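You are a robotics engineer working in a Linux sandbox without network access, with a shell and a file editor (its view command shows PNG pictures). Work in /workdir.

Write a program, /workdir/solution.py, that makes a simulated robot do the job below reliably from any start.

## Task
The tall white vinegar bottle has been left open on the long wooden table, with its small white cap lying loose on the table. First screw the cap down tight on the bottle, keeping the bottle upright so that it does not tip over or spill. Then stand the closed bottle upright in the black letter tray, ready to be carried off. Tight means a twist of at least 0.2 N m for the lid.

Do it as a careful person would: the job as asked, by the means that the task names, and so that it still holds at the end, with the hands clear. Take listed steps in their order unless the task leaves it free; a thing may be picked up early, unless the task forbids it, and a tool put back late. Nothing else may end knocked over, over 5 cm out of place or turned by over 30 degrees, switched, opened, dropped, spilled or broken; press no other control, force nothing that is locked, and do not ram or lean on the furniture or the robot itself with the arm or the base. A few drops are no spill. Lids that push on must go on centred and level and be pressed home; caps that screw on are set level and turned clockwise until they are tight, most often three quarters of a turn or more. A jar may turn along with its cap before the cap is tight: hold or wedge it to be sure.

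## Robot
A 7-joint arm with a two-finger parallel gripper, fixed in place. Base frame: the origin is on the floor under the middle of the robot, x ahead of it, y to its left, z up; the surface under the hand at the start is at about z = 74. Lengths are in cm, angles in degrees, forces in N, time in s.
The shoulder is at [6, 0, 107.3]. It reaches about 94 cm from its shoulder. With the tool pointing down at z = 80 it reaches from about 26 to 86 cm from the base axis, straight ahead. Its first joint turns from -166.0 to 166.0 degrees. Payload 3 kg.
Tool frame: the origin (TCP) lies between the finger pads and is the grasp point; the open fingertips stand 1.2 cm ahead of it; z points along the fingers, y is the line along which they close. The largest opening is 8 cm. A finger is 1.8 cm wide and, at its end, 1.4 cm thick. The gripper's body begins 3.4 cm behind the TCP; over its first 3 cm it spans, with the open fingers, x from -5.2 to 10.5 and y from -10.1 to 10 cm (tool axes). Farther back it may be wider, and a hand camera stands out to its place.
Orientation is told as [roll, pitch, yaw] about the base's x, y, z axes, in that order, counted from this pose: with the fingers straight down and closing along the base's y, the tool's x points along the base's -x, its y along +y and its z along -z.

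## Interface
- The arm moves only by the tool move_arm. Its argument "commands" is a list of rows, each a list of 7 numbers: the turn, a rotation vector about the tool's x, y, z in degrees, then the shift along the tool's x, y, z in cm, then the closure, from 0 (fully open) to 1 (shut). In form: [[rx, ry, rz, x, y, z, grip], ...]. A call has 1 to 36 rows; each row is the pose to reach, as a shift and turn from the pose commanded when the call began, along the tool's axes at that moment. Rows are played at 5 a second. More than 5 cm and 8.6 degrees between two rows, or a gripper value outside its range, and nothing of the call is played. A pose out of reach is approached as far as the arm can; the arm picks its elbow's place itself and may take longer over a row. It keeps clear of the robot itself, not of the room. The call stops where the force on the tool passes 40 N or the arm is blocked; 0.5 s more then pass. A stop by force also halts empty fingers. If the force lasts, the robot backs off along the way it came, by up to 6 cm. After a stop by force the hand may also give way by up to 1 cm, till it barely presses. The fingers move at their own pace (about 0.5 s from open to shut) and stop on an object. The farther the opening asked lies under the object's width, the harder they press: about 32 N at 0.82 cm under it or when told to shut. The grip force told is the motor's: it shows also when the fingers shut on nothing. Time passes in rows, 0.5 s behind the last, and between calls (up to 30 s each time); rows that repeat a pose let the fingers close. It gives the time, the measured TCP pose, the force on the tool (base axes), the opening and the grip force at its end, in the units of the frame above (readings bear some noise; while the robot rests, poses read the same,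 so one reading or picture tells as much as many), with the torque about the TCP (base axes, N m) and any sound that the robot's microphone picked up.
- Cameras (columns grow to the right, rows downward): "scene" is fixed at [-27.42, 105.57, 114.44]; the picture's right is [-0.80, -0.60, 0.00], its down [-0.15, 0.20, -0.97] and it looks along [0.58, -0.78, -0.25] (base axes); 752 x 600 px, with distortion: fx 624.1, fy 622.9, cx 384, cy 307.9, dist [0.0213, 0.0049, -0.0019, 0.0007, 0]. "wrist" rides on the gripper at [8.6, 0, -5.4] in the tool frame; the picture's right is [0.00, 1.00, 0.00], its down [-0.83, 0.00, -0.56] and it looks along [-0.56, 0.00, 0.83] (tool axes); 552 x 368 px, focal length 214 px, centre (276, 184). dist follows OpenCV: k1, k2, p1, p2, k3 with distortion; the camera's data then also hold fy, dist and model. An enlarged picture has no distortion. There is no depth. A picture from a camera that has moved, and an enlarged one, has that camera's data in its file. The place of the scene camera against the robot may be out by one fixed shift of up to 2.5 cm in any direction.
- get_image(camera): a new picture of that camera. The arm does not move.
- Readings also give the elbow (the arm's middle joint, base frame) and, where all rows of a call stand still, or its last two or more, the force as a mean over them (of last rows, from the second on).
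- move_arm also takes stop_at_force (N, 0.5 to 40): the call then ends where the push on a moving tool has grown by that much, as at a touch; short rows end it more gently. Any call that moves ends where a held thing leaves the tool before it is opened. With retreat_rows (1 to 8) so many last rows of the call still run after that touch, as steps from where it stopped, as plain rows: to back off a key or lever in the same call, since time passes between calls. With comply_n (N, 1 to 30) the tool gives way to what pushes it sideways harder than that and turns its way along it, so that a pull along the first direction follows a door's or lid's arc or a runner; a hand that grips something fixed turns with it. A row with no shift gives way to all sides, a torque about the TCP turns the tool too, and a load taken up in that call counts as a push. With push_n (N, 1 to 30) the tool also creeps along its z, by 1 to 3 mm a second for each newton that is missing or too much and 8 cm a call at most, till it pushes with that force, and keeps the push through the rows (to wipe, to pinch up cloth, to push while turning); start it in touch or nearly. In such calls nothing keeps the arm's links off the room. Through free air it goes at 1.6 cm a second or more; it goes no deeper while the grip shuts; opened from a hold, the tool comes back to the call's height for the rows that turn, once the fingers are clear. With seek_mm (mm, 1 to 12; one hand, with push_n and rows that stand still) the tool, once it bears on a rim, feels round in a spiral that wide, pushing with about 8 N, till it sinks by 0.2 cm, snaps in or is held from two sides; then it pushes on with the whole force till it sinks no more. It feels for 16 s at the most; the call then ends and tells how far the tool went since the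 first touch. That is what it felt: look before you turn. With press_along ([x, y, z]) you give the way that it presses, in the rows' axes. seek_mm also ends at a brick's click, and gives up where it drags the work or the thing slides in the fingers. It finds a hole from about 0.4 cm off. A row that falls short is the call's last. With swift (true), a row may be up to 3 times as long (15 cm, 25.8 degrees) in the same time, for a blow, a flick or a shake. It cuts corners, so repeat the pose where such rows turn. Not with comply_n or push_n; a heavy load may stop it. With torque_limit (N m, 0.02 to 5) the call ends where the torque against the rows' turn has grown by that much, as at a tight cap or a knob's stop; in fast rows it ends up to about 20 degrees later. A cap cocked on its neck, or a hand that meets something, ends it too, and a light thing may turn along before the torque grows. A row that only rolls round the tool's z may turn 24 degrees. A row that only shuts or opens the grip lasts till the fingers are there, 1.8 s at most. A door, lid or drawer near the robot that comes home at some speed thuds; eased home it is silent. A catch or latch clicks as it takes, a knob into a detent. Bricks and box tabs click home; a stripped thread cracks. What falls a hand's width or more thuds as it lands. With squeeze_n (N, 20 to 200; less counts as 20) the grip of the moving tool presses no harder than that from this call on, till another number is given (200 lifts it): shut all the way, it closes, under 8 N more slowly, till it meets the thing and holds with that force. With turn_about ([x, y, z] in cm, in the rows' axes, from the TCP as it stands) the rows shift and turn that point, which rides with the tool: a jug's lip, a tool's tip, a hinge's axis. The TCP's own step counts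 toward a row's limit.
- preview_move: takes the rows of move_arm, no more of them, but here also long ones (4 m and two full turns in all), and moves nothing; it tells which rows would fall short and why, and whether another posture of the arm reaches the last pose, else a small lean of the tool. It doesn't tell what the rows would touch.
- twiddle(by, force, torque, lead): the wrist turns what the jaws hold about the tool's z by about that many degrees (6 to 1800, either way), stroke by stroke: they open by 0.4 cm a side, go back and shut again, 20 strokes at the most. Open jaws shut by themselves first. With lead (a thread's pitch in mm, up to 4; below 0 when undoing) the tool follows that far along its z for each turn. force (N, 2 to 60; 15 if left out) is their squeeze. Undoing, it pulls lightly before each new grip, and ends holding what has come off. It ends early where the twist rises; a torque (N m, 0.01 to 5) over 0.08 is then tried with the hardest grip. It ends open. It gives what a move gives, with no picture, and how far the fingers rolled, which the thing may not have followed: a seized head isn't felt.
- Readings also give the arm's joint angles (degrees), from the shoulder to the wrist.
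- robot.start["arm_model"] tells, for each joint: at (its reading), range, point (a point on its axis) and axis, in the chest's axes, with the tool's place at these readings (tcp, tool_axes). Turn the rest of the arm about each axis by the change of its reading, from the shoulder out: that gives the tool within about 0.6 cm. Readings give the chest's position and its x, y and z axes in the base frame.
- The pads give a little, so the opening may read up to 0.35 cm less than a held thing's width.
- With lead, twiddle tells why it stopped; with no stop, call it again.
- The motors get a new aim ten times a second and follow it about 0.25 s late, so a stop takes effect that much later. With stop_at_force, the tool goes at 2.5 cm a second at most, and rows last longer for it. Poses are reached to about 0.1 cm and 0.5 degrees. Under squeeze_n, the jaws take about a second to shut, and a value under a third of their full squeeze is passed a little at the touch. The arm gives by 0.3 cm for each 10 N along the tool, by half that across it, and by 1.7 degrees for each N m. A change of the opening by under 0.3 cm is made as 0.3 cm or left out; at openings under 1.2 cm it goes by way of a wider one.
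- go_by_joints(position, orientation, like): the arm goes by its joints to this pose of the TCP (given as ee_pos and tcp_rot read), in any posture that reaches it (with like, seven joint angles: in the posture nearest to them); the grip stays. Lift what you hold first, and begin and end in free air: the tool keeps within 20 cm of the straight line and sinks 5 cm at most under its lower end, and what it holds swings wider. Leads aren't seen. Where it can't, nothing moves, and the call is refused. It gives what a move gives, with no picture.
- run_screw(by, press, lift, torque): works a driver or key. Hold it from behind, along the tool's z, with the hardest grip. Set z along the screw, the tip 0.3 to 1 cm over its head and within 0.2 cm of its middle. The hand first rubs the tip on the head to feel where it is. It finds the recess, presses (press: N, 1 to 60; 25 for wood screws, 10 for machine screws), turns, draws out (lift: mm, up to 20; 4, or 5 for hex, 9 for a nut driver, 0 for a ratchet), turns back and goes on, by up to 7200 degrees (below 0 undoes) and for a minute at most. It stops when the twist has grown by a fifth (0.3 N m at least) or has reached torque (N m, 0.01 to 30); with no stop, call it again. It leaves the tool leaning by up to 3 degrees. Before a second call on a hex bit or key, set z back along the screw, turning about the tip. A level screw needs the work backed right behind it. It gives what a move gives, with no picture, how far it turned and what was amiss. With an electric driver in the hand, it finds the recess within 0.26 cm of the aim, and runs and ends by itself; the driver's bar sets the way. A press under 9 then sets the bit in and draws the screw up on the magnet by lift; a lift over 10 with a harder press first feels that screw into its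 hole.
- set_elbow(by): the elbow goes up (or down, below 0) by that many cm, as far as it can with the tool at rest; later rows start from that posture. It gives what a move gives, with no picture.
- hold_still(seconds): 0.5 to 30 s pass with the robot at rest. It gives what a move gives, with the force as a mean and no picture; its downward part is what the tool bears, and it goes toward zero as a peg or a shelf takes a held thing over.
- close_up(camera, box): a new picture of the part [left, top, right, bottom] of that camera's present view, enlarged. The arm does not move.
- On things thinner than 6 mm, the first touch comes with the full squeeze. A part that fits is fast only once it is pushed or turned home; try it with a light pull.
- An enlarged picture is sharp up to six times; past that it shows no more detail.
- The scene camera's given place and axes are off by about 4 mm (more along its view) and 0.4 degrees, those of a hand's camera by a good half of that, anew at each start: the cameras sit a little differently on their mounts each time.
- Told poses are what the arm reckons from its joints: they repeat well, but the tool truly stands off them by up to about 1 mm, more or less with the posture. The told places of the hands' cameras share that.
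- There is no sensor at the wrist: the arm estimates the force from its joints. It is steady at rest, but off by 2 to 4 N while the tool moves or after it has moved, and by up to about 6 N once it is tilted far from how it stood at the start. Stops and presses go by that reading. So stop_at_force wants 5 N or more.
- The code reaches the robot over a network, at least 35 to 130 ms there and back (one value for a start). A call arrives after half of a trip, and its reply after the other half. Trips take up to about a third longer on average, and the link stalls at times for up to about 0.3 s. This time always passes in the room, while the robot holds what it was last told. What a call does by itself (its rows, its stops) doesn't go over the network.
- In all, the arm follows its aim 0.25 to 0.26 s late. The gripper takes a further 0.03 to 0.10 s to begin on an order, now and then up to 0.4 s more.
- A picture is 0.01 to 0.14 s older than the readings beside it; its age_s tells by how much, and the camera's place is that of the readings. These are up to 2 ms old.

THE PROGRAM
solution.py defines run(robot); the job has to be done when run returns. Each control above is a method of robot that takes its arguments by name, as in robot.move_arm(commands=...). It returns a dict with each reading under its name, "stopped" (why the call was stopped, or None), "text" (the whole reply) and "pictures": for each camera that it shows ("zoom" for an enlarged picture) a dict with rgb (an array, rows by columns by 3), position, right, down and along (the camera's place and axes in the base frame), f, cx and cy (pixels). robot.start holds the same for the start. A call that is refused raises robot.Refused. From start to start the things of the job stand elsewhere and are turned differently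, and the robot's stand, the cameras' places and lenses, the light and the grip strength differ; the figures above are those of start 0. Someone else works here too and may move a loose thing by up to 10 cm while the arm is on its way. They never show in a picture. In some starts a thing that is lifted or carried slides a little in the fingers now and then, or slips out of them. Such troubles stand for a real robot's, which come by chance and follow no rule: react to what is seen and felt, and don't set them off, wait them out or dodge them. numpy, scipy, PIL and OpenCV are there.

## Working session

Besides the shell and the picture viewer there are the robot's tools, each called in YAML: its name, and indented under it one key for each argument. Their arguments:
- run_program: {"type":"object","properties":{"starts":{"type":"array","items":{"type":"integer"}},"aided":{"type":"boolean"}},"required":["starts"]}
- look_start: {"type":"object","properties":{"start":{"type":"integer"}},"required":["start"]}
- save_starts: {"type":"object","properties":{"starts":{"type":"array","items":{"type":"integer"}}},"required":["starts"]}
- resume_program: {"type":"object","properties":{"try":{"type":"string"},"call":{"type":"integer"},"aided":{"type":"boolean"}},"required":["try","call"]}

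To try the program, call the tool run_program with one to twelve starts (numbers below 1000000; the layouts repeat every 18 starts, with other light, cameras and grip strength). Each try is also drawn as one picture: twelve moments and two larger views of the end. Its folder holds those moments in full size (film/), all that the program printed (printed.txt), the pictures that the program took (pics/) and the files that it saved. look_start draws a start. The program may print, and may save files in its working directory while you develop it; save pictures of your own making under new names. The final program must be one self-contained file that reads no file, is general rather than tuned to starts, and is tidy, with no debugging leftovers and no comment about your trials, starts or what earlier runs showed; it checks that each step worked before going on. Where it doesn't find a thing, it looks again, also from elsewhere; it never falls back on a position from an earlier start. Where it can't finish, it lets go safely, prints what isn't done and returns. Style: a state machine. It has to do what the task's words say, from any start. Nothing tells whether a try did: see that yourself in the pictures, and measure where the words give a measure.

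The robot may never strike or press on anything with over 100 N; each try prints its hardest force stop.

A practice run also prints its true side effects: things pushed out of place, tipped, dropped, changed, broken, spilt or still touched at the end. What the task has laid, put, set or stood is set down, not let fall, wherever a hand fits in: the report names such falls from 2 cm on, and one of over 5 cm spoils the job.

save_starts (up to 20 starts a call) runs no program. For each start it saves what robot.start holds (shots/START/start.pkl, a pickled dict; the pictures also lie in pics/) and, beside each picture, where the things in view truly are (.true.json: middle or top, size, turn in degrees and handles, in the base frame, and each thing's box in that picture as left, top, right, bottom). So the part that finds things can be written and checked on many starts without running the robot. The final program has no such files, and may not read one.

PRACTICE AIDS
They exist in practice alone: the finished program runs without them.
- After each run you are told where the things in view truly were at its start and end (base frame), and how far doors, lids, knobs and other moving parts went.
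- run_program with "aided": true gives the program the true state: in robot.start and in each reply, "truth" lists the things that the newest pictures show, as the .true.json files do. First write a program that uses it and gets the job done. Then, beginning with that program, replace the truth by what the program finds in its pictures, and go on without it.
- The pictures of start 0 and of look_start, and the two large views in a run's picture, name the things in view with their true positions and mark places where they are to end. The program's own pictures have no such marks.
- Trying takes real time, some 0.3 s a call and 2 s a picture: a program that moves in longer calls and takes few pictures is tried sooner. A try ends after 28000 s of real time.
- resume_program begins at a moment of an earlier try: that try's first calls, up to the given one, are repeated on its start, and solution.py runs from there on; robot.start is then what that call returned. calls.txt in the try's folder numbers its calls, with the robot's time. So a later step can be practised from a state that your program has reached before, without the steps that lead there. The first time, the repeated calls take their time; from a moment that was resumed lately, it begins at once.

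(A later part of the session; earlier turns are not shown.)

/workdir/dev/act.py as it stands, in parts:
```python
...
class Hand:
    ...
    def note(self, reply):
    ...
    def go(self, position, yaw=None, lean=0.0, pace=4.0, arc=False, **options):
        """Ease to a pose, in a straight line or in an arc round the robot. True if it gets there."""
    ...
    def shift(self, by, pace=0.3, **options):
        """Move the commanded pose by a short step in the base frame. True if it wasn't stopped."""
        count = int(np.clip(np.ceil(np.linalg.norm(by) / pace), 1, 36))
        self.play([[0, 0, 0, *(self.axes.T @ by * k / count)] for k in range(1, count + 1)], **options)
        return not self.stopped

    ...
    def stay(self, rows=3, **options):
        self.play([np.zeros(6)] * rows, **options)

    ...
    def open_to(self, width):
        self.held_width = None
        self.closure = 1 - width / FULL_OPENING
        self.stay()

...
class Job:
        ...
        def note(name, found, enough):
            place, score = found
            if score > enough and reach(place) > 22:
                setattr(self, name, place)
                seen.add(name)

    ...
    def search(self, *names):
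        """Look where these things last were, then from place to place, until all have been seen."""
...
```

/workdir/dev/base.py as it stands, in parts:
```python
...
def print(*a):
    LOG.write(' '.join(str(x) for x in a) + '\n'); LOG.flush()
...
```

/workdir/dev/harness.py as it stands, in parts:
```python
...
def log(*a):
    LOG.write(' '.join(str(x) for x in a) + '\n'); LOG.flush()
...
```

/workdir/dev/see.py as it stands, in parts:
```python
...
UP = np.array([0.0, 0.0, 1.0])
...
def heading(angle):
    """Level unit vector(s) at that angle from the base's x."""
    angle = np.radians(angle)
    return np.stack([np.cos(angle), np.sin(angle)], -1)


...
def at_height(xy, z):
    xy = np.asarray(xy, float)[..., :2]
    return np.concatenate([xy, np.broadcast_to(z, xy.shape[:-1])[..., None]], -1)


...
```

run_program:
  starts: [72,3,12,7,9,13,16,1]
  aided: true

```text
start 72: the program ran to its end; ended at 363 s after 229 calls; force stops 0; side effects: none; picture: runs/030_start72/film.png
truly, at the start (base frame, cm): white vinegar bottle middle [12.3, 34.1, 86.6], turned -58.0 degrees; outgoing tray middle [14.3, 64.5, 77.0], turned -45.0 degrees; lid middle [43.1, 17.7, 74.8], turned -45.0 degrees
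truly, at the end (base frame, cm): white vinegar bottle middle [14.3, 64.9, 87.0], turned 150.0 degrees; outgoing tray middle [14.2, 64.4, 77.0], turned -45.0 degrees; lid middle [14.3, 64.9, 99.2], turned 106.0 degrees
0 (-20.5, -17)
survey measure find_bottle measure find_cap CAP lift_bottle carry recover review lift_bottle set_down review tighten review lift_bottle carry recover review PUT [0.26 0.31]

start 3: the program ran to its end; ended at 253 s after 155 calls; force stops 0; side effects: none; picture: runs/030_start3/film.png
truly, at the start (base frame, cm): white vinegar bottle middle [27.6, 30.5, 86.6], turned -51.0 degrees; outgoing tray middle [33.8, 77.3, 77.0], turned -51.0 degrees
truly, at the end (base frame, cm): white vinegar bottle middle [34.0, 75.2, 87.0], turned -105.0 degrees; outgoing tray middle [33.8, 77.3, 77.0], turned -51.0 degrees; lid middle [34.0, 75.2, 99.2], turned -178.0 degrees
truly, parts that move: label printer power button slides from 0 (shut) to 2 (open) mm: -0 at the start, -0 to -0 on the way, -0 at the end; label printer print button slides from 0 (shut) to 2 (open) mm: -0 at the start, -0 to -0 on the way, -0 at the end
3 (-19, -14)
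CAP lift_bottle carry recover review PUT [0.29]

start 12: the program ran to its end; ended at 223 s after 138 calls; force stops 0; side effects: vinegar tipped; picture: runs/030_start12/film.png
truly, at the start (base frame, cm): white vinegar bottle middle [26.4, 44.8, 86.6], turned 28.0 degrees; outgoing tray middle [22.0, 84.0, 77.0], turned -45.0 degrees; lid middle [46.7, 28.3, 74.8], turned -45.0 degrees
truly, at the end (base frame, cm): white vinegar bottle middle [-7.2, 64.5, 77.9], turned 130.0 degrees; outgoing tray middle [22.0, 84.0, 77.0], turned -45.0 degrees
12 (-17.5, -13.5)
Stopping: cannot see the bottle.
Not done: the bottle is not known to stand in the tray.
CAP lift_bottle carry recover review let_go [0.26]

start 7: the program ran to its end; ended at 349 s after 206 calls; force stops 0; side effects: vinegar tipped; picture: runs/030_start7/film.png
truly, at the start (base frame, cm): white vinegar bottle middle [68.4, 27.7, 86.6], turned -64.0 degrees; outgoing tray middle [36.0, 79.2, 77.0], turned -45.0 degrees
truly, at the end (base frame, cm): white vinegar bottle middle [40.5, 71.4, 78.3], turned -46.0 degrees; outgoing tray middle [36.3, 79.2, 77.0], turned -45.0 degrees
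7 (-21, -19.5, -15)
Stopping: cannot see the bottle.
Not done: the bottle is not known to stand in the tray.
make_room find_cap CAP lift_bottle carry recover review PUT let_go [0.24]

start 9: the program ran to its end; ended at 475 s after 305 calls; force stops 0; side effects: vinegar tipped; vinegar was dropped, not set down; picture: runs/030_start9/film.png
truly, at the start (base frame, cm): white vinegar bottle middle [18.0, 33.5, 86.6], turned 36.0 degrees; outgoing tray middle [16.6, 73.9, 77.0], turned -45.0 degrees
truly, at the end (base frame, cm): white vinegar bottle middle [12.0, 77.6, 78.4], turned 147.0 degrees; outgoing tray middle [16.6, 73.9, 77.0], turned -45.0 degrees
9 (-20, -16)
Stopping: cannot see the bottle.
Not done: the bottle is not known to stand in the tray.
pick_cap seat_cap recover find_cap CAP lift_bottle set_down review tighten review PUT PUT lift_bottle carry recover review lift_bottle carry recover review let_go [0.3  0.25]

start 13: the program ran to its end; ended at 264 s after 158 calls; force stops 0; side effects: none; picture: runs/030_start13/film.png
truly, at the start (base frame, cm): white vinegar bottle middle [17.0, 37.8, 86.6], turned -177.0 degrees; outgoing tray middle [17.7, 75.0, 77.0], turned -45.0 degrees; lid middle [43.1, 24.7, 74.8], turned -45.0 degrees
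truly, at the end (base frame, cm): white vinegar bottle middle [17.6, 75.3, 87.0], turned 103.0 degrees; outgoing tray middle [17.7, 74.9, 77.0], turned -45.0 degrees; lid middle [17.6, 75.3, 99.2], turned 164.0 degrees
13 (-18, -13)
CAP PUT PUT PUT [0.29]

start 16: the program ran to its end; ended at 319 s after 201 calls; force stops 0; side effects: none; picture: runs/030_start16/film.png
truly, at the start (base frame, cm): white vinegar bottle middle [24.7, 34.3, 86.6], turned 29.0 degrees; outgoing tray middle [19.0, 76.2, 77.0], turned -45.0 degrees; lid middle [46.7, 28.3, 74.8], turned -45.0 degrees
truly, at the end (base frame, cm): white vinegar bottle middle [19.3, 76.2, 87.0], turned -152.0 degrees; outgoing tray middle [18.9, 76.1, 77.0], turned -45.0 degrees; lid middle [19.3, 76.2, 99.2], turned 52.0 degrees
16 (-14.2, -13)
CAP lift_bottle carry recover review lift_bottle set_down review tighten review PUT [0.25 0.36]

start 1: the program ran to its end; ended at 248 s after 149 calls; force stops 0; side effects: vinegar tipped; vinegar was dropped, not set down; picture: runs/030_start1/film.png
truly, at the start (base frame, cm): white vinegar bottle middle [29.5, 35.9, 86.6], turned 109.0 degrees; outgoing tray middle [17.6, 74.9, 77.0], turned -45.0 degrees
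truly, at the end (base frame, cm): white vinegar bottle middle [15.9, 77.2, 78.4], turned -21.0 degrees; outgoing tray middle [19.9, 73.1, 77.0], turned -43.0 degrees
1 (-16, -14.5)
Stopping: cannot see the bottle.
Not done: the bottle is not known to stand in the tray.
make_room find_cap CAP lift_bottle carry recover review let_go [0.27]
```

```bash
cd /workdir && for s in 12 1 3 7; do echo == $s; n=$(grep -n "INJECT" runs/030_start$s/log.txt | head -1 | cut -d: -f1); sed -n "$((n-4)),$((n+24))p" runs/030_start$s/log.txt | sed 's/stopped in row/STOP/; s/the force on the tool changed by as much as was asked.*/force/; s/ T\[.*//' | cut -c1-190; done
```

```text
== 12
  113 get_image  B[9.7, 63.7, 89.4] y-7 t1 L[9.6, 63.6, 101.6] y-159 t1
  HELP carries_well True slide 0.15
  114 t=185.0 n=7 {'stop_at_force': 6} p=[13.6, 67.14, 101.09] r=[-0.1, -20.0, 134.1] F=[0.2, -1.5, -9.1] Mz=-0.05 o=3.56 g=33.7 q7=-62.2 
  115 get_image  B[13.5, 67.5, 89.4] y-7 t1 L[13.5, 67.3, 101.6] y-159 t1
INJECT
  116 t=187.1 n=5  p=[14.21, 67.8, 101.09] r=[-0.3, -20.0, 134.1] F=[0.3, -0.4, 0.8] Mz=0.01 o=3.16 g=34.3 q7=-62.2 
  117 t=187.8 n=1  p=[14.21, 67.8, 101.09] r=[-0.3, -20.0, 134.1] F=[0.6, -1.3, 0.7] Mz=0.0 o=3.16 g=34.3 q7=-62.2 
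STATE recover
  118 t=189.2 n=3  p=[14.2, 67.8, 101.09] r=[-0.3, -20.0, 134.1] F=[-0.1, -0.9, 0.8] Mz=-0.01 o=6.45 g=0.3 q7=-62.2 
  119 t=192.1 n=12 {'stop_at_force': 7} p=[14.23, 67.81, 104.6] r=[-0.2, -20.0, 134.1] F=[0.1, -1.0, -0.8] Mz=-0.08 o=6.45 g=0.0 q7=-61.2  heard: thud
  END recover -> review bottle [14.21 67.8 ] cap [46.63 28.3 ] tray [22.01 83.7  44.09] table 73.94
STATE review
  120 t=195.4 n=14  p=[13.27, 59.58, 123.96] r=[0.3, 20.1, 83.3] F=[-0.1, -0.1, 1.4] Mz=-0.03 o=6.45 g=0.1 q7=2.5 
  121 get_image  B[-7.2, 64.5, 77.9] y130 t91
  HELP overlook {'tray'}
  122 t=198.6 n=9  p=[10.78, 39.7, 123.93] r=[0.0, 19.9, 82.8] F=[-0.9, -1.6, 2.3] Mz=0.2 o=6.45 g=0.0 q7=-1.6 
  123 get_image  B[-7.2, 64.5, 77.9] y130 t91
  HELP overlook set()
  124 t=201.7 n=8  p=[12.65, 55.61, 123.89] r=[0.0, 20.0, 83.3] F=[-1.2, -0.6, 1.0] Mz=0.15 o=6.45 g=0.1 q7=1.9 
  125 get_image  B[-7.2, 64.5, 77.9] y130 t91
  HELP overlook {'tray'}
  126 t=205.5 n=12  p=[27.18, 33.96, 124.06] r=[-0.3, 20.0, 57.9] F=[0.1, -0.4, 1.2] Mz=0.14 o=6.45 g=0.1 q7=0.8 
  127 get_image  B[-7.2, 64.5, 77.9] y130 t91
  HELP overlook set()
  128 t=208.1 n=7  p=[35.54, 47.57, 123.89] r=[0.2, 19.9, 58.1] F=[-0.2, -1.7, 1.8] Mz=0.06 o=6.45 g=0.0 q7=-0.2 
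  129 get_image  B[-7.2, 64.5, 77.9] y130 t91
  HELP overlook {'tray'}
  130 t=211.9 n=12  p=[39.57, 21.79, 124.02] r=[-0.1, 19.9, 33.4] F=[-1.5, -0.6, 0.1] Mz=0.1 o=6.45 g=0.1 q7=2.7 
  131 get_image  B[-7.2, 64.5, 77.9] y130 t91
== 1
  124 get_image  B[5.1, 54.8, 89.4] y83 t1 L[5.1, 54.6, 101.6] y-157 t1
  HELP carries_well True slide 0.10
  125 t=210.0 n=8 {'stop_at_force': 6} p=[10.32, 59.26, 101.16] r=[0.0, -20.2, 134.3] F=[-1.6, -1.4, -8.7] Mz=-0.02 o=3.54 g=31.7 q7=-70.2 
  126 get_image  B[10.1, 59.6, 89.5] y82 t1 L[10.2, 59.4, 101.7] y-157 t1
INJECT
  127 t=212.1 n=5  p=[10.99, 59.82, 101.11] r=[0.0, -20.2, 134.3] F=[-0.3, -1.6, 0.1] Mz=0.03 o=0.0 g=15.6 q7=-71.0  heard: thud, thud
  128 t=212.8 n=1  p=[10.99, 59.82, 101.11] r=[0.0, -20.2, 134.3] F=[-0.2, -1.6, 0.0] Mz=0.02 o=0.0 g=15.8 q7=-71.0 
STATE recover
  129 t=214.4 n=3  p=[10.99, 59.82, 101.11] r=[0.0, -20.2, 134.3] F=[-0.2, -1.5, 0.2] Mz=0.02 o=6.5 g=0.1 q7=-71.0 
  130 t=217.4 n=12 {'stop_at_force': 7} p=[10.99, 59.81, 104.61] r=[0.0, -20.2, 134.3] F=[-0.6, -0.3, -2.5] Mz=-0.18 o=6.5 g=0.0 q7=-68.0 
  END recover -> review bottle [10.99 59.82] cap [43.19 24.7 ] tray [17.52 74.75 44.44] table 74.06
STATE review
  131 t=220.8 n=14  p=[10.33, 51.89, 124.09] r=[-0.2, 19.9, 85.2] F=[-1.0, -0.3, -0.2] Mz=0.0 o=6.5 g=0.1 q7=-1.7 
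  132 get_image  B[15.9, 77.2, 78.4] y-21 t90
  HELP overlook set()
  133 t=223.4 n=6  p=[9.3, 39.84, 124.1] r=[0.4, 20.0, 85.4] F=[0.3, 0.0, -0.6] Mz=0.11 o=6.5 g=0.1 q7=3.6 
  134 get_image  B[15.9, 77.2, 78.4] y-21 t90
  HELP overlook set()
  135 t=226.4 n=8  p=[10.69, 55.85, 123.93] r=[-0.2, 20.1, 85.2] F=[-0.4, -1.9, -0.5] Mz=-0.06 o=6.5 g=0.0 q7=-2.9 
  136 get_image  B[15.9, 77.2, 78.4] y-21 t90
  HELP overlook set()
  137 t=230.2 n=12  p=[25.86, 34.69, 124.14] r=[-0.1, 20.2, 60.4] F=[-2.5, -0.2, 0.5] Mz=-0.08 o=6.5 g=0.0 q7=6.3 
  138 t=231.9 n=0 {'position': [25.86, 34.69, 124.14], 'orientation': [-0.1, 20.2, 60.4], 'like': [60.20889380020823, -16.4, 0, 106.7, 0, 108.2, 0]} p=[25.82, 34.69, 124.13] r=[0.1, 20.3, 60
  139 get_image  B[15.9, 77.2, 78.4] y-21 t90
  HELP overlook {'tray'}
  140 t=234.9 n=8  p=[33.85, 48.65, 124.03] r=[-0.4, 20.1, 60.2] F=[-1.2, -1.6, -0.7] Mz=0.04 o=6.5 g=0.0 q7=0.4 
  141 get_image  B[15.9, 77.2, 78.4] y-21 t90
  HELP overlook {'tray'}
  142 t=238.7 n=12  p=[38.64, 23.04, 124.05] r=[0.4, 19.8, 35.2] F=[-1.3, 0.9, -1.0] Mz=0.06 o=6.5 g=0.0 q7=1.5 
== 3
  120 get_image  B[19.6, 58.3, 89.4] y-81 t0 L[19.6, 58.3, 101.6] y-154 t0
  HELP carries_well True slide 0.25
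  121 t=200.6 n=5 {'stop_at_force': 6} p=[22.82, 60.55, 101.31] r=[-0.3, -20.0, 128.1] F=[-1.3, -0.9, -7.4] Mz=-0.14 o=3.48 g=35.6 q7=-73.1 
  122 get_image  B[22.8, 60.7, 89.5] y-81 t0 L[22.7, 60.7, 101.7] y-154 t0
INJECT
  123 t=202.6 n=5  p=[23.5, 61.15, 101.37] r=[-0.3, -20.1, 128.1] F=[-3.0, -1.5, 1.3] Mz=-0.19 o=3.46 g=36.7 q7=-73.4 
  124 t=203.3 n=1  p=[23.51, 61.15, 101.37] r=[-0.3, -20.1, 128.1] F=[-3.0, -1.4, 1.3] Mz=-0.22 o=3.46 g=36.6 q7=-73.3 
  125 get_image  B[23.1, 60.9, 88.5] y-81 t2 L[23.5, 61.2, 100.7] y-154 t3
  HELP carries_well False slide 1.25
  126 t=204.6 n=17 {'stop_at_force': 6} p=[23.5, 61.14, 101.37] r=[-0.2, -20.1, 128.1] F=[-1.6, -1.7, 0.6] Mz=-0.24 o=3.46 g=36.2 q7=-73.3 STOP 3: force
  127 t=205.9 n=3  p=[23.49, 61.13, 101.38] r=[-0.2, -20.1, 128.1] F=[-1.0, -0.2, 0.7] Mz=-0.12 o=3.98 g=0.1 q7=-73.3 
  128 t=207.5 n=5  p=[23.54, 61.11, 100.16] r=[0.0, -20.1, 128.0] F=[-0.8, 1.4, 2.5] Mz=0.06 o=3.98 g=0.8 q7=-74.1 
  129 t=208.8 n=3  p=[23.49, 61.08, 100.2] r=[0.3, -20.1, 128.0] F=[-2.0, -0.1, 3.7] Mz=0.08 o=3.49 g=35.9 q7=-74.1 
  HELP renew_grip None
  130 t=210.0 n=3  p=[23.5, 61.2, 100.55] r=[-0.3, -20.0, 128.2] F=[-0.7, -0.1, -8.7] Mz=-0.13 o=3.46 g=36.4 q7=-73.7 
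  131 t=212.5 n=6 {'stop_at_force': 6} p=[26.76, 63.66, 101.33] r=[-0.3, -20.0, 128.2] F=[-2.1, -0.5, -8.2] Mz=-0.06 o=3.46 g=36.2 q7=-74.3 
  132 get_image  B[26.7, 63.9, 89.6] y-83 t0 L[26.6, 63.8, 101.8] y-155 t0
INJECT
  133 t=214.9 n=5  p=[27.61, 64.25, 101.54] r=[-0.7, -20.1, 128.2] F=[-1.9, 0.9, 2.8] Mz=-0.27 o=0.0 g=24.1 q7=-74.4 
  134 t=215.6 n=1  p=[27.61, 64.25, 101.54] r=[-0.7, -20.1, 128.2] F=[-2.1, 0.9, 2.8] Mz=-0.29 o=0.0 g=24.0 q7=-74.4 
STATE recover
  135 t=217.2 n=3  p=[27.49, 64.23, 101.66] r=[-0.8, -20.2, 128.2] F=[-1.0, -0.6, 4.1] Mz=-0.17 o=6.46 g=0.0 q7=-74.3 
  136 t=220.1 n=12 {'stop_at_force': 7} p=[27.44, 64.24, 104.82] r=[-0.4, -20.2, 128.1] F=[-1.2, 1.2, -0.9] Mz=-0.27 o=6.48 g=0.0 q7=-72.5 
  END recover -> review bottle [27.61 64.25] cap [53.75 21.26] tray [34.05 77.06 38.03] table 74.05
STATE review
  137 t=223.7 n=15  p=[25.15, 56.71, 124.13] r=[0.0, 20.1, 71.6] F=[0.5, -0.3, -0.5] Mz=-0.14 o=6.48 g=0.0 q7=-2.1 
  138 get_image  B[29.3, 66.3, 87.0] y-89 t0 L[29.3, 66.3, 99.2] y-162 t0
  HELP overlook {'bottle', 'tray'}
  END review -> lift_bottle bottle [29.45 66.41] cap [53.75 21.26] tray [34.07 77.11 38.32] table 74.05
== 7
  133 get_image  B[24.0, 58.7, 89.4] y-57 t0 L[24.0, 58.7, 101.6] y-147 t0
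  HELP carries_well True slide 0.20
  134 t=247.2 n=4 {'stop_at_force': 6} p=[25.53, 60.07, 101.14] r=[-0.3, -19.8, 134.2] F=[-1.6, -1.8, -7.7] Mz=-0.15 o=3.48 g=42.1 q7=-76.7 
  135 get_image  B[25.4, 60.2, 89.4] y-57 t0 L[25.4, 60.2, 101.6] y-147 t0
INJECT
  136 t=249.2 n=5  p=[26.27, 60.72, 101.17] r=[-0.2, -19.8, 134.2] F=[-1.0, -1.2, 0.4] Mz=-0.05 o=0.0 g=25.1 q7=-76.4 
  137 t=249.9 n=1  p=[26.27, 60.72, 101.18] r=[-0.2, -19.8, 134.2] F=[-0.9, -1.1, 0.4] Mz=-0.05 o=0.0 g=25.4 q7=-76.4 
STATE recover
  138 t=251.5 n=3  p=[26.23, 60.68, 101.15] r=[-0.2, -19.8, 134.2] F=[-0.7, -1.1, 0.0] Mz=-0.12 o=6.5 g=0.0 q7=-76.4 
  139 t=254.5 n=12 {'stop_at_force': 7} p=[26.17, 60.66, 104.67] r=[-0.2, -19.8, 134.2] F=[-0.3, 0.0, 0.9] Mz=-0.13 o=6.5 g=0.1 q7=-75.4 
  END recover -> review bottle [26.27 60.72] cap [53.67 21.22] tray [36.46 78.96 44.17] table 73.99
STATE review
  140 t=258.3 n=16  p=[23.79, 53.1, 123.97] r=[0.1, 19.9, 71.7] F=[1.3, 0.5, -0.7] Mz=0.03 o=6.5 g=0.0 q7=3.0 
  141 get_image  B[23.6, 58.9, 86.6] y-52 t0 L[23.6, 58.9, 98.8] y-143 t0
  HELP overlook {'bottle'}
  142 t=260.2 n=3  p=[27.65, 55.98, 123.92] r=[0.1, 19.8, 69.1] F=[-0.8, 1.9, -1.2] Mz=0.27 o=6.5 g=0.0 q7=2.7 
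  143 get_image  B[23.6, 58.9, 86.6] y-52 t0 L[23.6, 58.9, 98.8] y-143 t0
  HELP overlook {'bottle', 'tray'}
  END review -> lift_bottle bottle [23.75 58.88] cap [53.67 21.22] tray [36.68 79.24 45.61] table 73.99
STATE lift_bottle
  144 t=263.6 n=10  p=[23.83, 58.78, 105.65] r=[0.2, -19.9, 87.7] F=[0.0, 0.4, 0.7] Mz=0.12 o=6.5 g=0.1 q7=-20.6 
  145 close_up  B[23.6, 58.9, 86.6] y-52 t0 L[23.6, 58.9, 98.8] y-143 t0
  HELP hover_over_top True
  146 t=264.9 n=3  p=[23.51, 58.71, 101.05] r=[0.2, -19.9, 87.7] F=[0.0, 0.7, 0.2] Mz=0.08 o=6.5 g=0.0 q7=-20.1 
  147 t=266.7 n=6  p=[23.61, 58.74, 98.22] r=[-0.6, -19.8, 88.0] F=[-1.5, -1.3, 0.1] Mz=0.11 o=6.5 g=0.0 q7=-18.8 
  148 t=268.1 n=3  p=[23.62, 58.71, 98.29] r=[0.0, -19.9, 87.9] F=[-0.9, -1.7, 0.3] Mz=0.01 o=3.53 g=41.8 q7=-19.8 
  149 t=270.1 n=7  p=[23.59, 58.72, 100.23] r=[-0.2, -19.8, 87.9] F=[-0.6, -0.5, -9.2] Mz=-0.05 o=3.48 g=39.5 q7=-19.6 
  150 t=271.3 n=3  p=[23.59, 58.72, 100.21] r=[-0.2, -19.8, 87.9] F=[-0.6, -0.5, -9.3] Mz=-0.06 o=3.48 g=40.0 q7=-19.6 
  HELP lift_weighs True
```

```bash
cd /workdir && cat > dev/ev.py <<'E'
import re,glob,sys,numpy as np
rows=[]
for d in sorted(sum((glob.glob(f'runs/{p}_*') for p in sys.argv[1:]),[])):
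    try: L=open(d+'/log.txt').read().split('\n')
    except: continue
    st='';lift=None;out=[]
    for l in L:
        if l.startswith('STATE'): st=l.split()[1]
        if l.startswith('INJECT'): lift=None
        m=re.search(r't=([\d.]+) n=\d+ .*p=\[([^]]*)\].*F=\[([^]]*)\].* o=([\d.]+) g=([\d.]+)',l)
        if m:
            t=float(m[1]);p=np.array(eval(m[2]));F=eval(m[3]);o=float(m[4]);g=float(m[5])
            if lift is None and st in('lift_bottle','make_room') and g>15 and 2.5<o<3.7 and F[2]>-5: lift=dict(t=t,p=p,d=0,st=st,done=False); continue
            if lift:
                lift['d']+=np.linalg.norm(p-lift['p']); lift['p']=p; lift['tn']=t
                if o>6 :
                    if not lift['done']: out.append(f"{lift['st'][:4]}:ok({lift['d']:.0f}cm,{t-lift['t']:.0f}s)")
                    lift=None
                elif not lift['done'] and (o>3.68 or o<2.5 or g<10):
                    lift['done']=True; out.append(f"{lift['st'][:4]}:OUT({lift['d']:.0f}cm,{t-lift['t']:.0f}s)")
        m=re.search(r'carries_well False slide ([-\d.]+)',l)
        if m and lift and not lift['done']:
            lift['done']=True; out.append(f"{lift['st'][:4]}:slide{m[1]}({lift['d']:.0f}cm,{lift['tn']-lift['t']:.0f}s)")
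    rows.append((d,out))
n=0
for d,o in rows:
    if any(':ok' not in x for x in o): print(d[5:],' '.join(o))
    else: n+=1
print(n,'clean of',len(rows))
E
python3 dev/ev.py 018 019 020 021 029
```

```text
019_start34 lift:OUT(20cm,8s) lift:ok(2cm,8s) lift:ok(49cm,21s)
019_start40 make:OUT(8cm,5s) make:ok(11cm,10s) lift:ok(62cm,23s)
020_start46 make:OUT(1cm,2s) make:ok(21cm,16s) lift:ok(95cm,52s)
020_start51 make:ok(19cm,15s) lift:OUT(5cm,6s) lift:ok(56cm,36s)
021_start44 make:ok(8cm,11s) lift:OUT(4cm,5s) lift:ok(52cm,34s)
021_start45 lift:OUT(7cm,6s) lift:ok(2cm,6s) lift:ok(51cm,34s)
021_start58 make:OUT(1cm,2s) make:ok(12cm,13s) lift:OUT(12cm,8s) lift:ok(52cm,33s)
021_start60 make:ok(12cm,12s) make:OUT(4cm,5s) lift:ok(27cm,23s) lift:ok(42cm,30s)
029_start68 make:ok(1cm,5s) make:ok(12cm,12s) lift:OUT(5cm,6s) lift:ok(56cm,36s)
029_start69 make:OUT(2cm,4s) make:OUT(1cm,2s) make:ok(19cm,15s) lift:OUT(7cm,6s) lift:ok(55cm,36s)
029_start72 lift:slide1.40(2cm,3s) lift:slide1.45(2cm,4s) lift:OUT(23cm,17s)
029_start74 make:ok(20cm,15s) lift:slide2.40(2cm,4s) lift:ok(56cm,37s)
48 clean of 60
```

```bash
cd /workdir && cat > solution.py <<'E'
import numpy as np
from scipy.spatial.transform import Rotation as R
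def show(rep):
    print(rep.get('t'), [(t['name'][:3], t['centre'], t['tilt']) for t in rep.get('truth') or [] if t['name'] in ('white vinegar bottle', 'lid')], rep.get('opening'), rep.get('force'))
def run(robot):
    show(robot.get_image(camera='scene'))
    show(robot.move_arm(commands=[[0, 0, 0, 0, 0, 0, 1 - 4.1 / 8]]))
    for i in range(6):
        show(robot.get_image(camera='scene'))
    robot.close_up(camera='scene', box=[50, 250, 450, 550])
    robot.get_image(camera='wrist')
E
sed -n 112,118p runs/030_start12/calls.txt | cut -c1-150
```

```text
112 181.8 s move_arm
113 181.8 s get_image
114 185.0 s move_arm
115 185.1 s get_image
116 187.1 s move_arm
117 187.8 s move_arm
118 189.2 s move_arm
```

resume_program:
  try: "030_start12"
  call: 115
  aided: true

```text
start 12: the program ran to its end; ended at 187 s after 10 calls; force stops 0; side effects: vinegar/cap is still touched; picture: runs/031_start12/film.png
truly, at the start (base frame, cm): white vinegar bottle middle [26.4, 44.8, 86.6], turned 28.0 degrees; outgoing tray middle [22.0, 84.0, 77.0], turned -45.0 degrees; lid middle [46.7, 28.3, 74.8], turned -45.0 degrees
truly, at the end (base frame, cm): white vinegar bottle middle [12.4, 68.1, 88.4], turned -11.0 degrees; outgoing tray middle [22.0, 84.0, 77.0], turned -45.0 degrees; lid middle [12.3, 68.0, 100.6], turned -163.0 degrees; letter middle [36.9, 64.2, 74.1], turned -48.0 degrees; letter middle [47.1, 74.5, 74.1], turned -43.0 degrees
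None [('whi', [13.5, 67.5, 89.4], 1), ('lid', [13.5, 67.3, 101.6], 1)] None None
186.4 [('whi', [12.4, 68.1, 88.4], 0), ('lid', [12.3, 68.0, 100.6], 0)] 4.06 [-0.6, -0.7, -0.2]
None [('whi', [12.4, 68.1, 88.4], 0), ('lid', [12.3, 68.0, 100.6], 0)] None None
None [('whi', [12.4, 68.1, 88.4], 0), ('lid', [12.3, 68.0, 100.6], 0)] None None
None [('whi', [12.4, 68.1, 88.4], 0), ('lid', [12.3, 68.0, 100.6], 0)] None None
None [('whi', [12.4, 68.1, 88.4], 0), ('lid', [12.3, 68.0, 100.6], 0)] None None
None [('whi', [12.4, 68.1, 88.4], 0), ('lid', [12.3, 68.0, 100.6], 0)] None None
None [('whi', [12.4, 68.1, 88.4], 0), ('lid', [12.3, 68.0, 100.6], 0)] None None
```

```bash
cd /workdir && cat dev/see.py dev/act.py > solution.py && cat >> solution.py <<'E'

def show(tag, rep):
    print(tag, [(t['name'][:3], t['centre'], t['tilt']) for t in rep.get('truth') or [] if t['name'] in ('white vinegar bottle', 'lid')])
class H(Hand):
    def __init__(s, robot):
        s.robot = robot; s.closure = 1.0; s.held_width = s.lost_width = None
        s.note(robot.move_arm(commands=[[0, 0, 0, 0, 0, 0, 1.0]]))
def run(robot):
    h = H(robot)
    look = lambda tag: show(f'{tag} {h.position} o={h.opening}', robot.get_image(camera='wrist'))
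    look('start')
    home = h.position.copy(); yaw = h.yaw
    h.go(home + at_height(-6.5 * heading(45), 0), yaw, -20, pace=1); h.go(h.position - 1.8 * UP, yaw, -20, pace=1); h.stay(8)
    for k in range(3):
        look('before')
        h.open_to(4.1); look('dropped')
        h.shift(-1.0 * UP); h.open_to(0); h.shift(1.0 * UP); h.stay(8)
E
```

```text
(no output)
```

resume_program:
  try: "030_start12"
  call: 115
  aided: true

```text
start 12: the program ran to its end; ended at 215 s after 26 calls; force stops 0; side effects: vinegar is still touched; vinegar/cap is still touched; picture: runs/032_start12/film.png
truly, at the start (base frame, cm): white vinegar bottle middle [26.4, 44.8, 86.6], turned 28.0 degrees; outgoing tray middle [22.0, 84.0, 77.0], turned -45.0 degrees; lid middle [46.7, 28.3, 74.8], turned -45.0 degrees
truly, at the end (base frame, cm): white vinegar bottle middle [8.6, 63.6, 87.7], turned -8.0 degrees; outgoing tray middle [22.0, 84.0, 77.0], turned -45.0 degrees; lid middle [8.3, 63.3, 99.9], turned -160.0 degrees; letter middle [36.9, 64.2, 74.1], turned -48.0 degrees
start [ 13.59  67.14 101.07] o=3.56 [('whi', [13.5, 67.5, 89.4], 1), ('lid', [13.5, 67.3, 101.6], 1)]
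before [ 8.98 62.6  99.29] o=3.56 [('whi', [8.9, 62.9, 87.7], 1), ('lid', [8.9, 62.8, 99.9], 1)]
dropped [ 9.   62.61 99.33] o=4.06 [('whi', [9.0, 63.5, 86.7], 1), ('lid', [8.8, 63.3, 98.9], 1)]
before [ 9.   62.58 99.26] o=3.47 [('whi', [8.7, 63.2, 87.7], 1), ('lid', [8.5, 63.1, 99.9], 1)]
dropped [ 9.03 62.61 99.29] o=4.09 [('whi', [9.1, 63.5, 86.7], 2), ('lid', [8.9, 63.2, 98.9], 2)]
before [ 8.98 62.57 99.28] o=3.5 [('whi', [8.7, 63.3, 87.6], 1), ('lid', [8.6, 63.0, 99.8], 1)]
dropped [ 9.   62.62 99.33] o=4.09 [('whi', [8.8, 63.7, 86.7], 2), ('lid', [8.5, 63.5, 98.9], 2)]
```

```bash
cd /workdir && for s in 72 3 7 9 13 16; do echo == $s; grep -A9 -B1 "INJECT" runs/030_start$s/log.txt | grep -v "STATE\|END\|overlook" | sed 's/stopped in row/STOP/; s/the force on the tool changed by as much as was asked.*/force/; s/ L\[[^T]*/ /; s/ r=\[[^]]*\]//; s/Mz=[^ ]* //; s/q7=[^ ]*//; s/{.stop_at_force.: [67]}//' | cut -c1-120; done; python3 dev/ev.py 030
```

```text
== 72
  113 get_image  B[4.1, 46.1, 89.4] y-104 t0 T[14.3, 64.5, 77.0] y-45 t0 rel -44
INJECT
  114 t=188.0 n=5  p=[4.8, 46.74, 101.32] F=[-0.6, -0.1, 0.8] o=0.0 g=15.3  
  115 t=188.8 n=1  p=[4.8, 46.74, 101.32] F=[-0.6, -0.2, 0.7] o=0.0 g=14.8  
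  116 t=190.4 n=3  p=[4.8, 46.74, 101.32] F=[-0.5, -0.2, 0.9] o=6.48 g=0.0  
  117 t=193.4 n=12  p=[4.83, 46.7, 104.79] F=[-0.2, 0.2, 1.0] o=6.48 g=0.1  
  118 t=196.6 n=13  p=[4.9, 38.81, 123.83] F=[-0.3, 0.1, 0.3] o=6.48 g=0.0  
  119 get_image  B[1.6, 44.1, 86.6] y-100 t0 T[14.3, 64.6, 77.0] y-45 t0 rel -44
--
  196 get_image  B[4.2, 48.6, 88.5] y157 t1 T[14.3, 64.6, 77.0] y-45 t0 rel -44
INJECT
  197 t=310.8 n=5  p=[5.87, 48.95, 101.09] F=[-0.5, -1.5, 1.0] o=3.47 g=23.4  
  198 t=311.6 n=1  p=[5.86, 48.95, 101.09] F=[-0.7, -1.4, 1.0] o=3.47 g=23.2  
  199 get_image  B[4.9, 49.3, 88.5] y156 t2 T[14.3, 64.6, 77.0] y-45 t0 rel -44
  HELP carries_well False slide 0.90
  200 t=313.0 n=16  p=[5.87, 48.96, 101.1] F=[-1.2, -1.7, 1.8] o=3.47 g=22.8  STOP 3: force
  201 t=314.5 n=3  p=[5.87, 48.95, 101.1] F=[-1.2, -1.7, 1.5] o=3.97 g=0.3  
  202 t=315.9 n=4  p=[5.87, 48.93, 100.11] F=[-0.9, -0.4, -0.2] o=3.97 g=0.6  
  203 t=317.5 n=3  p=[5.86, 48.92, 100.11] F=[-1.2, -1.0, 0.1] o=3.44 g=23.4  
  HELP renew_grip None
== 3
  122 get_image  B[22.8, 60.7, 89.5] y-81 t0 T[33.8, 77.3, 77.0] y-51 t0 rel -73
INJECT
  123 t=202.6 n=5  p=[23.5, 61.15, 101.37] F=[-3.0, -1.5, 1.3] o=3.46 g=36.7  
  124 t=203.3 n=1  p=[23.51, 61.15, 101.37] F=[-3.0, -1.4, 1.3] o=3.46 g=36.6  
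  125 get_image  B[23.1, 60.9, 88.5] y-81 t2 T[33.8, 77.3, 77.0] y-51 t0 rel -73
  HELP carries_well False slide 1.25
  126 t=204.6 n=17  p=[23.5, 61.14, 101.37] F=[-1.6, -1.7, 0.6] o=3.46 g=36.2  STOP 3: force
  127 t=205.9 n=3  p=[23.49, 61.13, 101.38] F=[-1.0, -0.2, 0.7] o=3.98 g=0.1  
  128 t=207.5 n=5  p=[23.54, 61.11, 100.16] F=[-0.8, 1.4, 2.5] o=3.98 g=0.8  
  129 t=208.8 n=3  p=[23.49, 61.08, 100.2] F=[-2.0, -0.1, 3.7] o=3.49 g=35.9  
  HELP renew_grip None
--
  132 get_image  B[26.7, 63.9, 89.6] y-83 t0 T[33.9, 77.3, 77.0] y-51 t0 rel -72
INJECT
  133 t=214.9 n=5  p=[27.61, 64.25, 101.54] F=[-1.9, 0.9, 2.8] o=0.0 g=24.1  
  134 t=215.6 n=1  p=[27.61, 64.25, 101.54] F=[-2.1, 0.9, 2.8] o=0.0 g=24.0  
  135 t=217.2 n=3  p=[27.49, 64.23, 101.66] F=[-1.0, -0.6, 4.1] o=6.46 g=0.0  
  136 t=220.1 n=12  p=[27.44, 64.24, 104.82] F=[-1.2, 1.2, -0.9] o=6.48 g=0.0  
  137 t=223.7 n=15  p=[25.15, 56.71, 124.13] F=[0.5, -0.3, -0.5] o=6.48 g=0.0  
  138 get_image  B[29.3, 66.3, 87.0] y-89 t0 T[33.8, 77.3, 77.0] y-51 t0 rel -73
== 7
  135 get_image  B[25.4, 60.2, 89.4] y-57 t0 T[36.0, 79.2, 77.0] y-45 t0 rel -90
INJECT
  136 t=249.2 n=5  p=[26.27, 60.72, 101.17] F=[-1.0, -1.2, 0.4] o=0.0 g=25.1  
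  137 t=249.9 n=1  p=[26.27, 60.72, 101.18] F=[-0.9, -1.1, 0.4] o=0.0 g=25.4  
  138 t=251.5 n=3  p=[26.23, 60.68, 101.15] F=[-0.7, -1.1, 0.0] o=6.5 g=0.0  
  139 t=254.5 n=12  p=[26.17, 60.66, 104.67] F=[-0.3, 0.0, 0.9] o=6.5 g=0.1  
  140 t=258.3 n=16  p=[23.79, 53.1, 123.97] F=[1.3, 0.5, -0.7] o=6.5 g=0.0  
  141 get_image  B[23.6, 58.9, 86.6] y-52 t0 T[36.2, 79.4, 77.0] y-45 t0 rel -91
--
  159 get_image  B[26.5, 62.0, 89.3] y-6 t0 T[36.2, 79.4, 77.0] y-45 t0 rel -90
INJECT
  160 t=282.5 n=5  p=[27.25, 62.4, 101.09] F=[-1.7, -2.8, -1.1] o=3.46 g=42.8  
  161 t=283.2 n=1  p=[27.25, 62.4, 101.09] F=[-1.7, -2.8, -1.0] o=3.46 g=42.8  
  162 get_image  B[26.6, 62.2, 88.6] y-5 t3 T[36.2, 79.4, 77.0] y-45 t0 rel -90
  HELP carries_well False slide 0.90
  163 t=284.6 n=16  p=[27.23, 62.43, 101.09] F=[-1.8, -2.3, -0.7] o=3.48 g=42.7  STOP 3: force
  164 t=285.9 n=3  p=[27.3, 62.37, 101.1] F=[-1.3, -1.3, -0.3] o=3.98 g=0.7  
  165 t=287.3 n=4  p=[27.29, 62.33, 100.29] F=[-1.4, -1.1, 1.3] o=3.98 g=0.4  
  166 t=288.7 n=3  p=[27.24, 62.4, 100.22] F=[0.9, -1.3, 0.5] o=3.48 g=42.5  
  HELP renew_grip None
--
  169 get_image  B[29.5, 65.2, 89.3] y-5 t0 T[36.2, 79.4, 77.0] y-45 t0 rel -91
INJECT
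  170 t=294.2 n=5  p=[30.47, 65.59, 101.24] F=[-0.8, -1.2, 2.0] o=3.43 g=43.4  
  171 t=295.0 n=1  p=[30.48, 65.59, 101.24] F=[-0.9, -1.0, 2.1] o=3.43 g=43.3  
  172 get_image  B[30.5, 65.2, 88.4] y-5 t1 T[36.2, 79.4, 77.0] y-45 t0 rel -91
  HELP carries_well False slide -0.75
  173 t=296.3 n=16  p=[30.47, 65.58, 101.24] F=[-1.9, -1.3, 1.5] o=3.43 g=42.6  STOP 3: force
  174 t=297.6 n=3  p=[30.48, 65.59, 101.24] F=[-1.4, 0.2, 0.7] o=4.06 g=0.3  
  175 t=298.4 n=1  p=[30.48, 65.59, 101.24] F=[-1.5, 0.0, 0.7] o=4.06 g=0.6  
  176 t=299.8 n=3  p=[30.48, 65.59, 101.25] F=[-1.7, 0.3, 0.4] o=3.43 g=42.8  
  HELP renew_grip None
== 9
  258 get_image  B[6.6, 55.3, 89.5] y-152 t0 T[16.6, 73.9, 77.0] y-45 t0 rel -85
INJECT
  259 t=404.1 n=5  p=[7.28, 55.99, 101.43] F=[-1.8, -0.4, 2.9] o=0.0 g=26.7  
  260 t=404.9 n=1  p=[7.28, 55.98, 101.43] F=[-2.0, -0.3, 3.0] o=0.0 g=26.7  
  261 t=406.5 n=3  p=[7.3, 55.99, 101.44] F=[-1.5, -0.9, 3.5] o=6.48 g=0.6  
  262 t=409.5 n=12  p=[7.34, 55.97, 104.81] F=[-2.0, 0.0, -0.5] o=6.48 g=0.0  
  263 t=412.9 n=14  p=[7.02, 47.96, 124.21] F=[-1.8, 0.4, 0.5] o=6.48 g=0.0  
  264 get_image  B[3.7, 52.3, 86.6] y-151 t0 T[16.6, 73.9, 77.0] y-45 t0 rel -84
--
  282 get_image  B[9.5, 58.1, 89.5] y-122 t1 T[16.6, 73.9, 77.0] y-45 t0 rel -85
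INJECT
  283 t=439.4 n=5  p=[10.19, 58.84, 101.37] F=[-1.5, -1.1, -0.2] o=0.0 g=20.8   heard: thud
  284 t=440.2 n=1  p=[10.19, 58.84, 101.37] F=[-1.6, -1.0, -0.3] o=0.0 g=20.7  
  285 t=441.8 n=3  p=[10.19, 58.84, 101.37] F=[-1.5, -1.1, -0.2] o=6.48 g=0.0  
  286 t=444.8 n=12  p=[10.2, 58.78, 104.87] F=[-1.7, 0.3, -0.5] o=6.48 g=0.1  
  287 t=448.2 n=14  p=[9.64, 50.79, 124.2] F=[-1.5, 0.0, -0.5] o=6.48 g=0.1  
  288 get_image  B[12.0, 77.6, 78.4] y147 t90 T[16.6, 73.9, 77.0] y-45 t0
== 13
  107 get_image  B[9.1, 58.3, 89.3] y144 t1 T[17.7, 75.0, 77.0] y-45 t0 rel 62
INJECT
  108 t=187.1 n=5  p=[9.88, 58.71, 100.98] F=[-2.6, -1.4, -2.3] o=3.48 g=39.9  
  109 t=187.9 n=1  p=[9.88, 58.71, 100.98] F=[-2.8, -1.5, -2.1] o=3.48 g=40.3  
  110 get_image  B[9.6, 58.3, 88.5] y144 t2 T[17.8, 75.0, 77.0] y-45 t0 rel 62
  HELP carries_well False slide 1.15
  111 t=189.3 n=16  p=[9.87, 58.7, 100.98] F=[-2.5, -1.7, -1.7] o=3.48 g=40.0  STOP 3: force
  112 t=190.7 n=3  p=[9.87, 58.69, 100.98] F=[-2.0, -0.9, -2.3] o=3.99 g=0.9  
  113 t=192.2 n=4  p=[9.85, 58.68, 99.88] F=[-0.2, 0.5, 0.7] o=3.99 g=0.5  
  114 t=193.6 n=3  p=[9.83, 58.63, 100.02] F=[-0.2, -0.9, 2.6] o=3.66 g=39.8  
  HELP renew_grip None
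--
  117 get_image  B[12.9, 61.5, 89.3] y148 t0 T[17.8, 75.0, 77.0] y-45 t0 rel 61
INJECT
  118 t=199.5 n=5  p=[13.43, 62.17, 101.19] F=[1.3, 1.0, 2.1] o=3.39 g=39.4  
  119 t=200.4 n=1  p=[13.43, 62.17, 101.19] F=[1.6, 0.8, 2.1] o=3.39 g=39.8  
  120 get_image  B[13.9, 62.6, 87.2] y139 t3 T[17.7, 75.0, 77.0] y-45 t0 rel 62
  HELP carries_well False slide 0.45
  121 t=201.8 n=17  p=[13.51, 62.18, 101.21] F=[1.3, 0.8, 0.8] o=3.39 g=39.8  STOP 3: force
  122 t=203.3 n=3  p=[13.45, 62.1, 101.2] F=[0.0, 0.1, -1.0] o=6.51 g=0.0  
  123 t=206.3 n=12  p=[13.37, 62.16, 104.76] F=[-0.7, 0.8, -2.4] o=6.51 g=0.0  
== 16
  109 get_image  B[12.8, 61.8, 89.4] y3 t0 T[19.0, 76.2, 77.0] y-45 t0 rel -155
INJECT
  110 t=183.9 n=5  p=[13.72, 62.43, 101.21] F=[-2.3, -1.1, 1.3] o=3.48 g=29.3  
  111 t=184.7 n=1  p=[13.71, 62.43, 101.21] F=[-2.4, -1.2, 1.2] o=3.48 g=28.7  
  112 get_image  B[13.4, 62.3, 88.4] y1 t1 T[19.0, 76.2, 77.0] y-45 t0 rel -155
  HELP carries_well False slide 1.30
  113 t=185.9 n=16  p=[13.72, 62.46, 101.21] F=[-1.3, -1.4, 3.1] o=3.48 g=29.2  STOP 3: force
  114 t=187.3 n=3  p=[13.73, 62.47, 101.21] F=[-1.9, -1.1, 2.9] o=4.0 g=0.6  
  115 t=188.8 n=5  p=[13.73, 62.45, 99.91] F=[0.6, 0.6, 2.8] o=4.0 g=1.0  
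  116 t=190.2 n=3  p=[13.76, 62.45, 99.96] F=[0.4, 0.7, 3.6] o=3.62 g=28.9  
  HELP renew_grip None
--
  119 get_image  B[13.7, 62.8, 89.5] y1 t0 T[18.9, 76.2, 77.0] y-45 t0 rel -155
INJECT
  120 t=194.5 n=5  p=[14.57, 63.35, 101.49] F=[-1.0, 1.3, 6.0] o=0.0 g=15.3  
  121 t=195.3 n=1  p=[14.57, 63.35, 101.49] F=[-1.2, 1.4, 6.1] o=0.0 g=15.0  
  122 t=197.3 n=3  p=[14.54, 63.33, 101.63] F=[0.2, -0.4, 2.1] o=6.53 g=0.1  
  123 t=200.2 n=12  p=[14.58, 63.27, 104.71] F=[-1.6, -0.8, -2.1] o=6.53 g=0.0  
  124 t=203.8 n=15  p=[13.54, 55.43, 123.88] F=[-0.4, -0.4, 0.4] o=6.53 g=0.0  
  125 get_image  B[14.7, 64.4, 87.0] y9 t0 T[18.9, 76.1, 77.0] y-45 t0 rel -156
030_start13 lift:OUT(4cm,6s) lift:ok(14cm,15s)
030_start72 lift:ok(2cm,7s) lift:OUT(8cm,13s) lift:ok(17cm,15s)
030_start9 lift:ok(2cm,6s) lift:OUT(10cm,8s) lift:OUT(7cm,8s)
5 clean of 8
```

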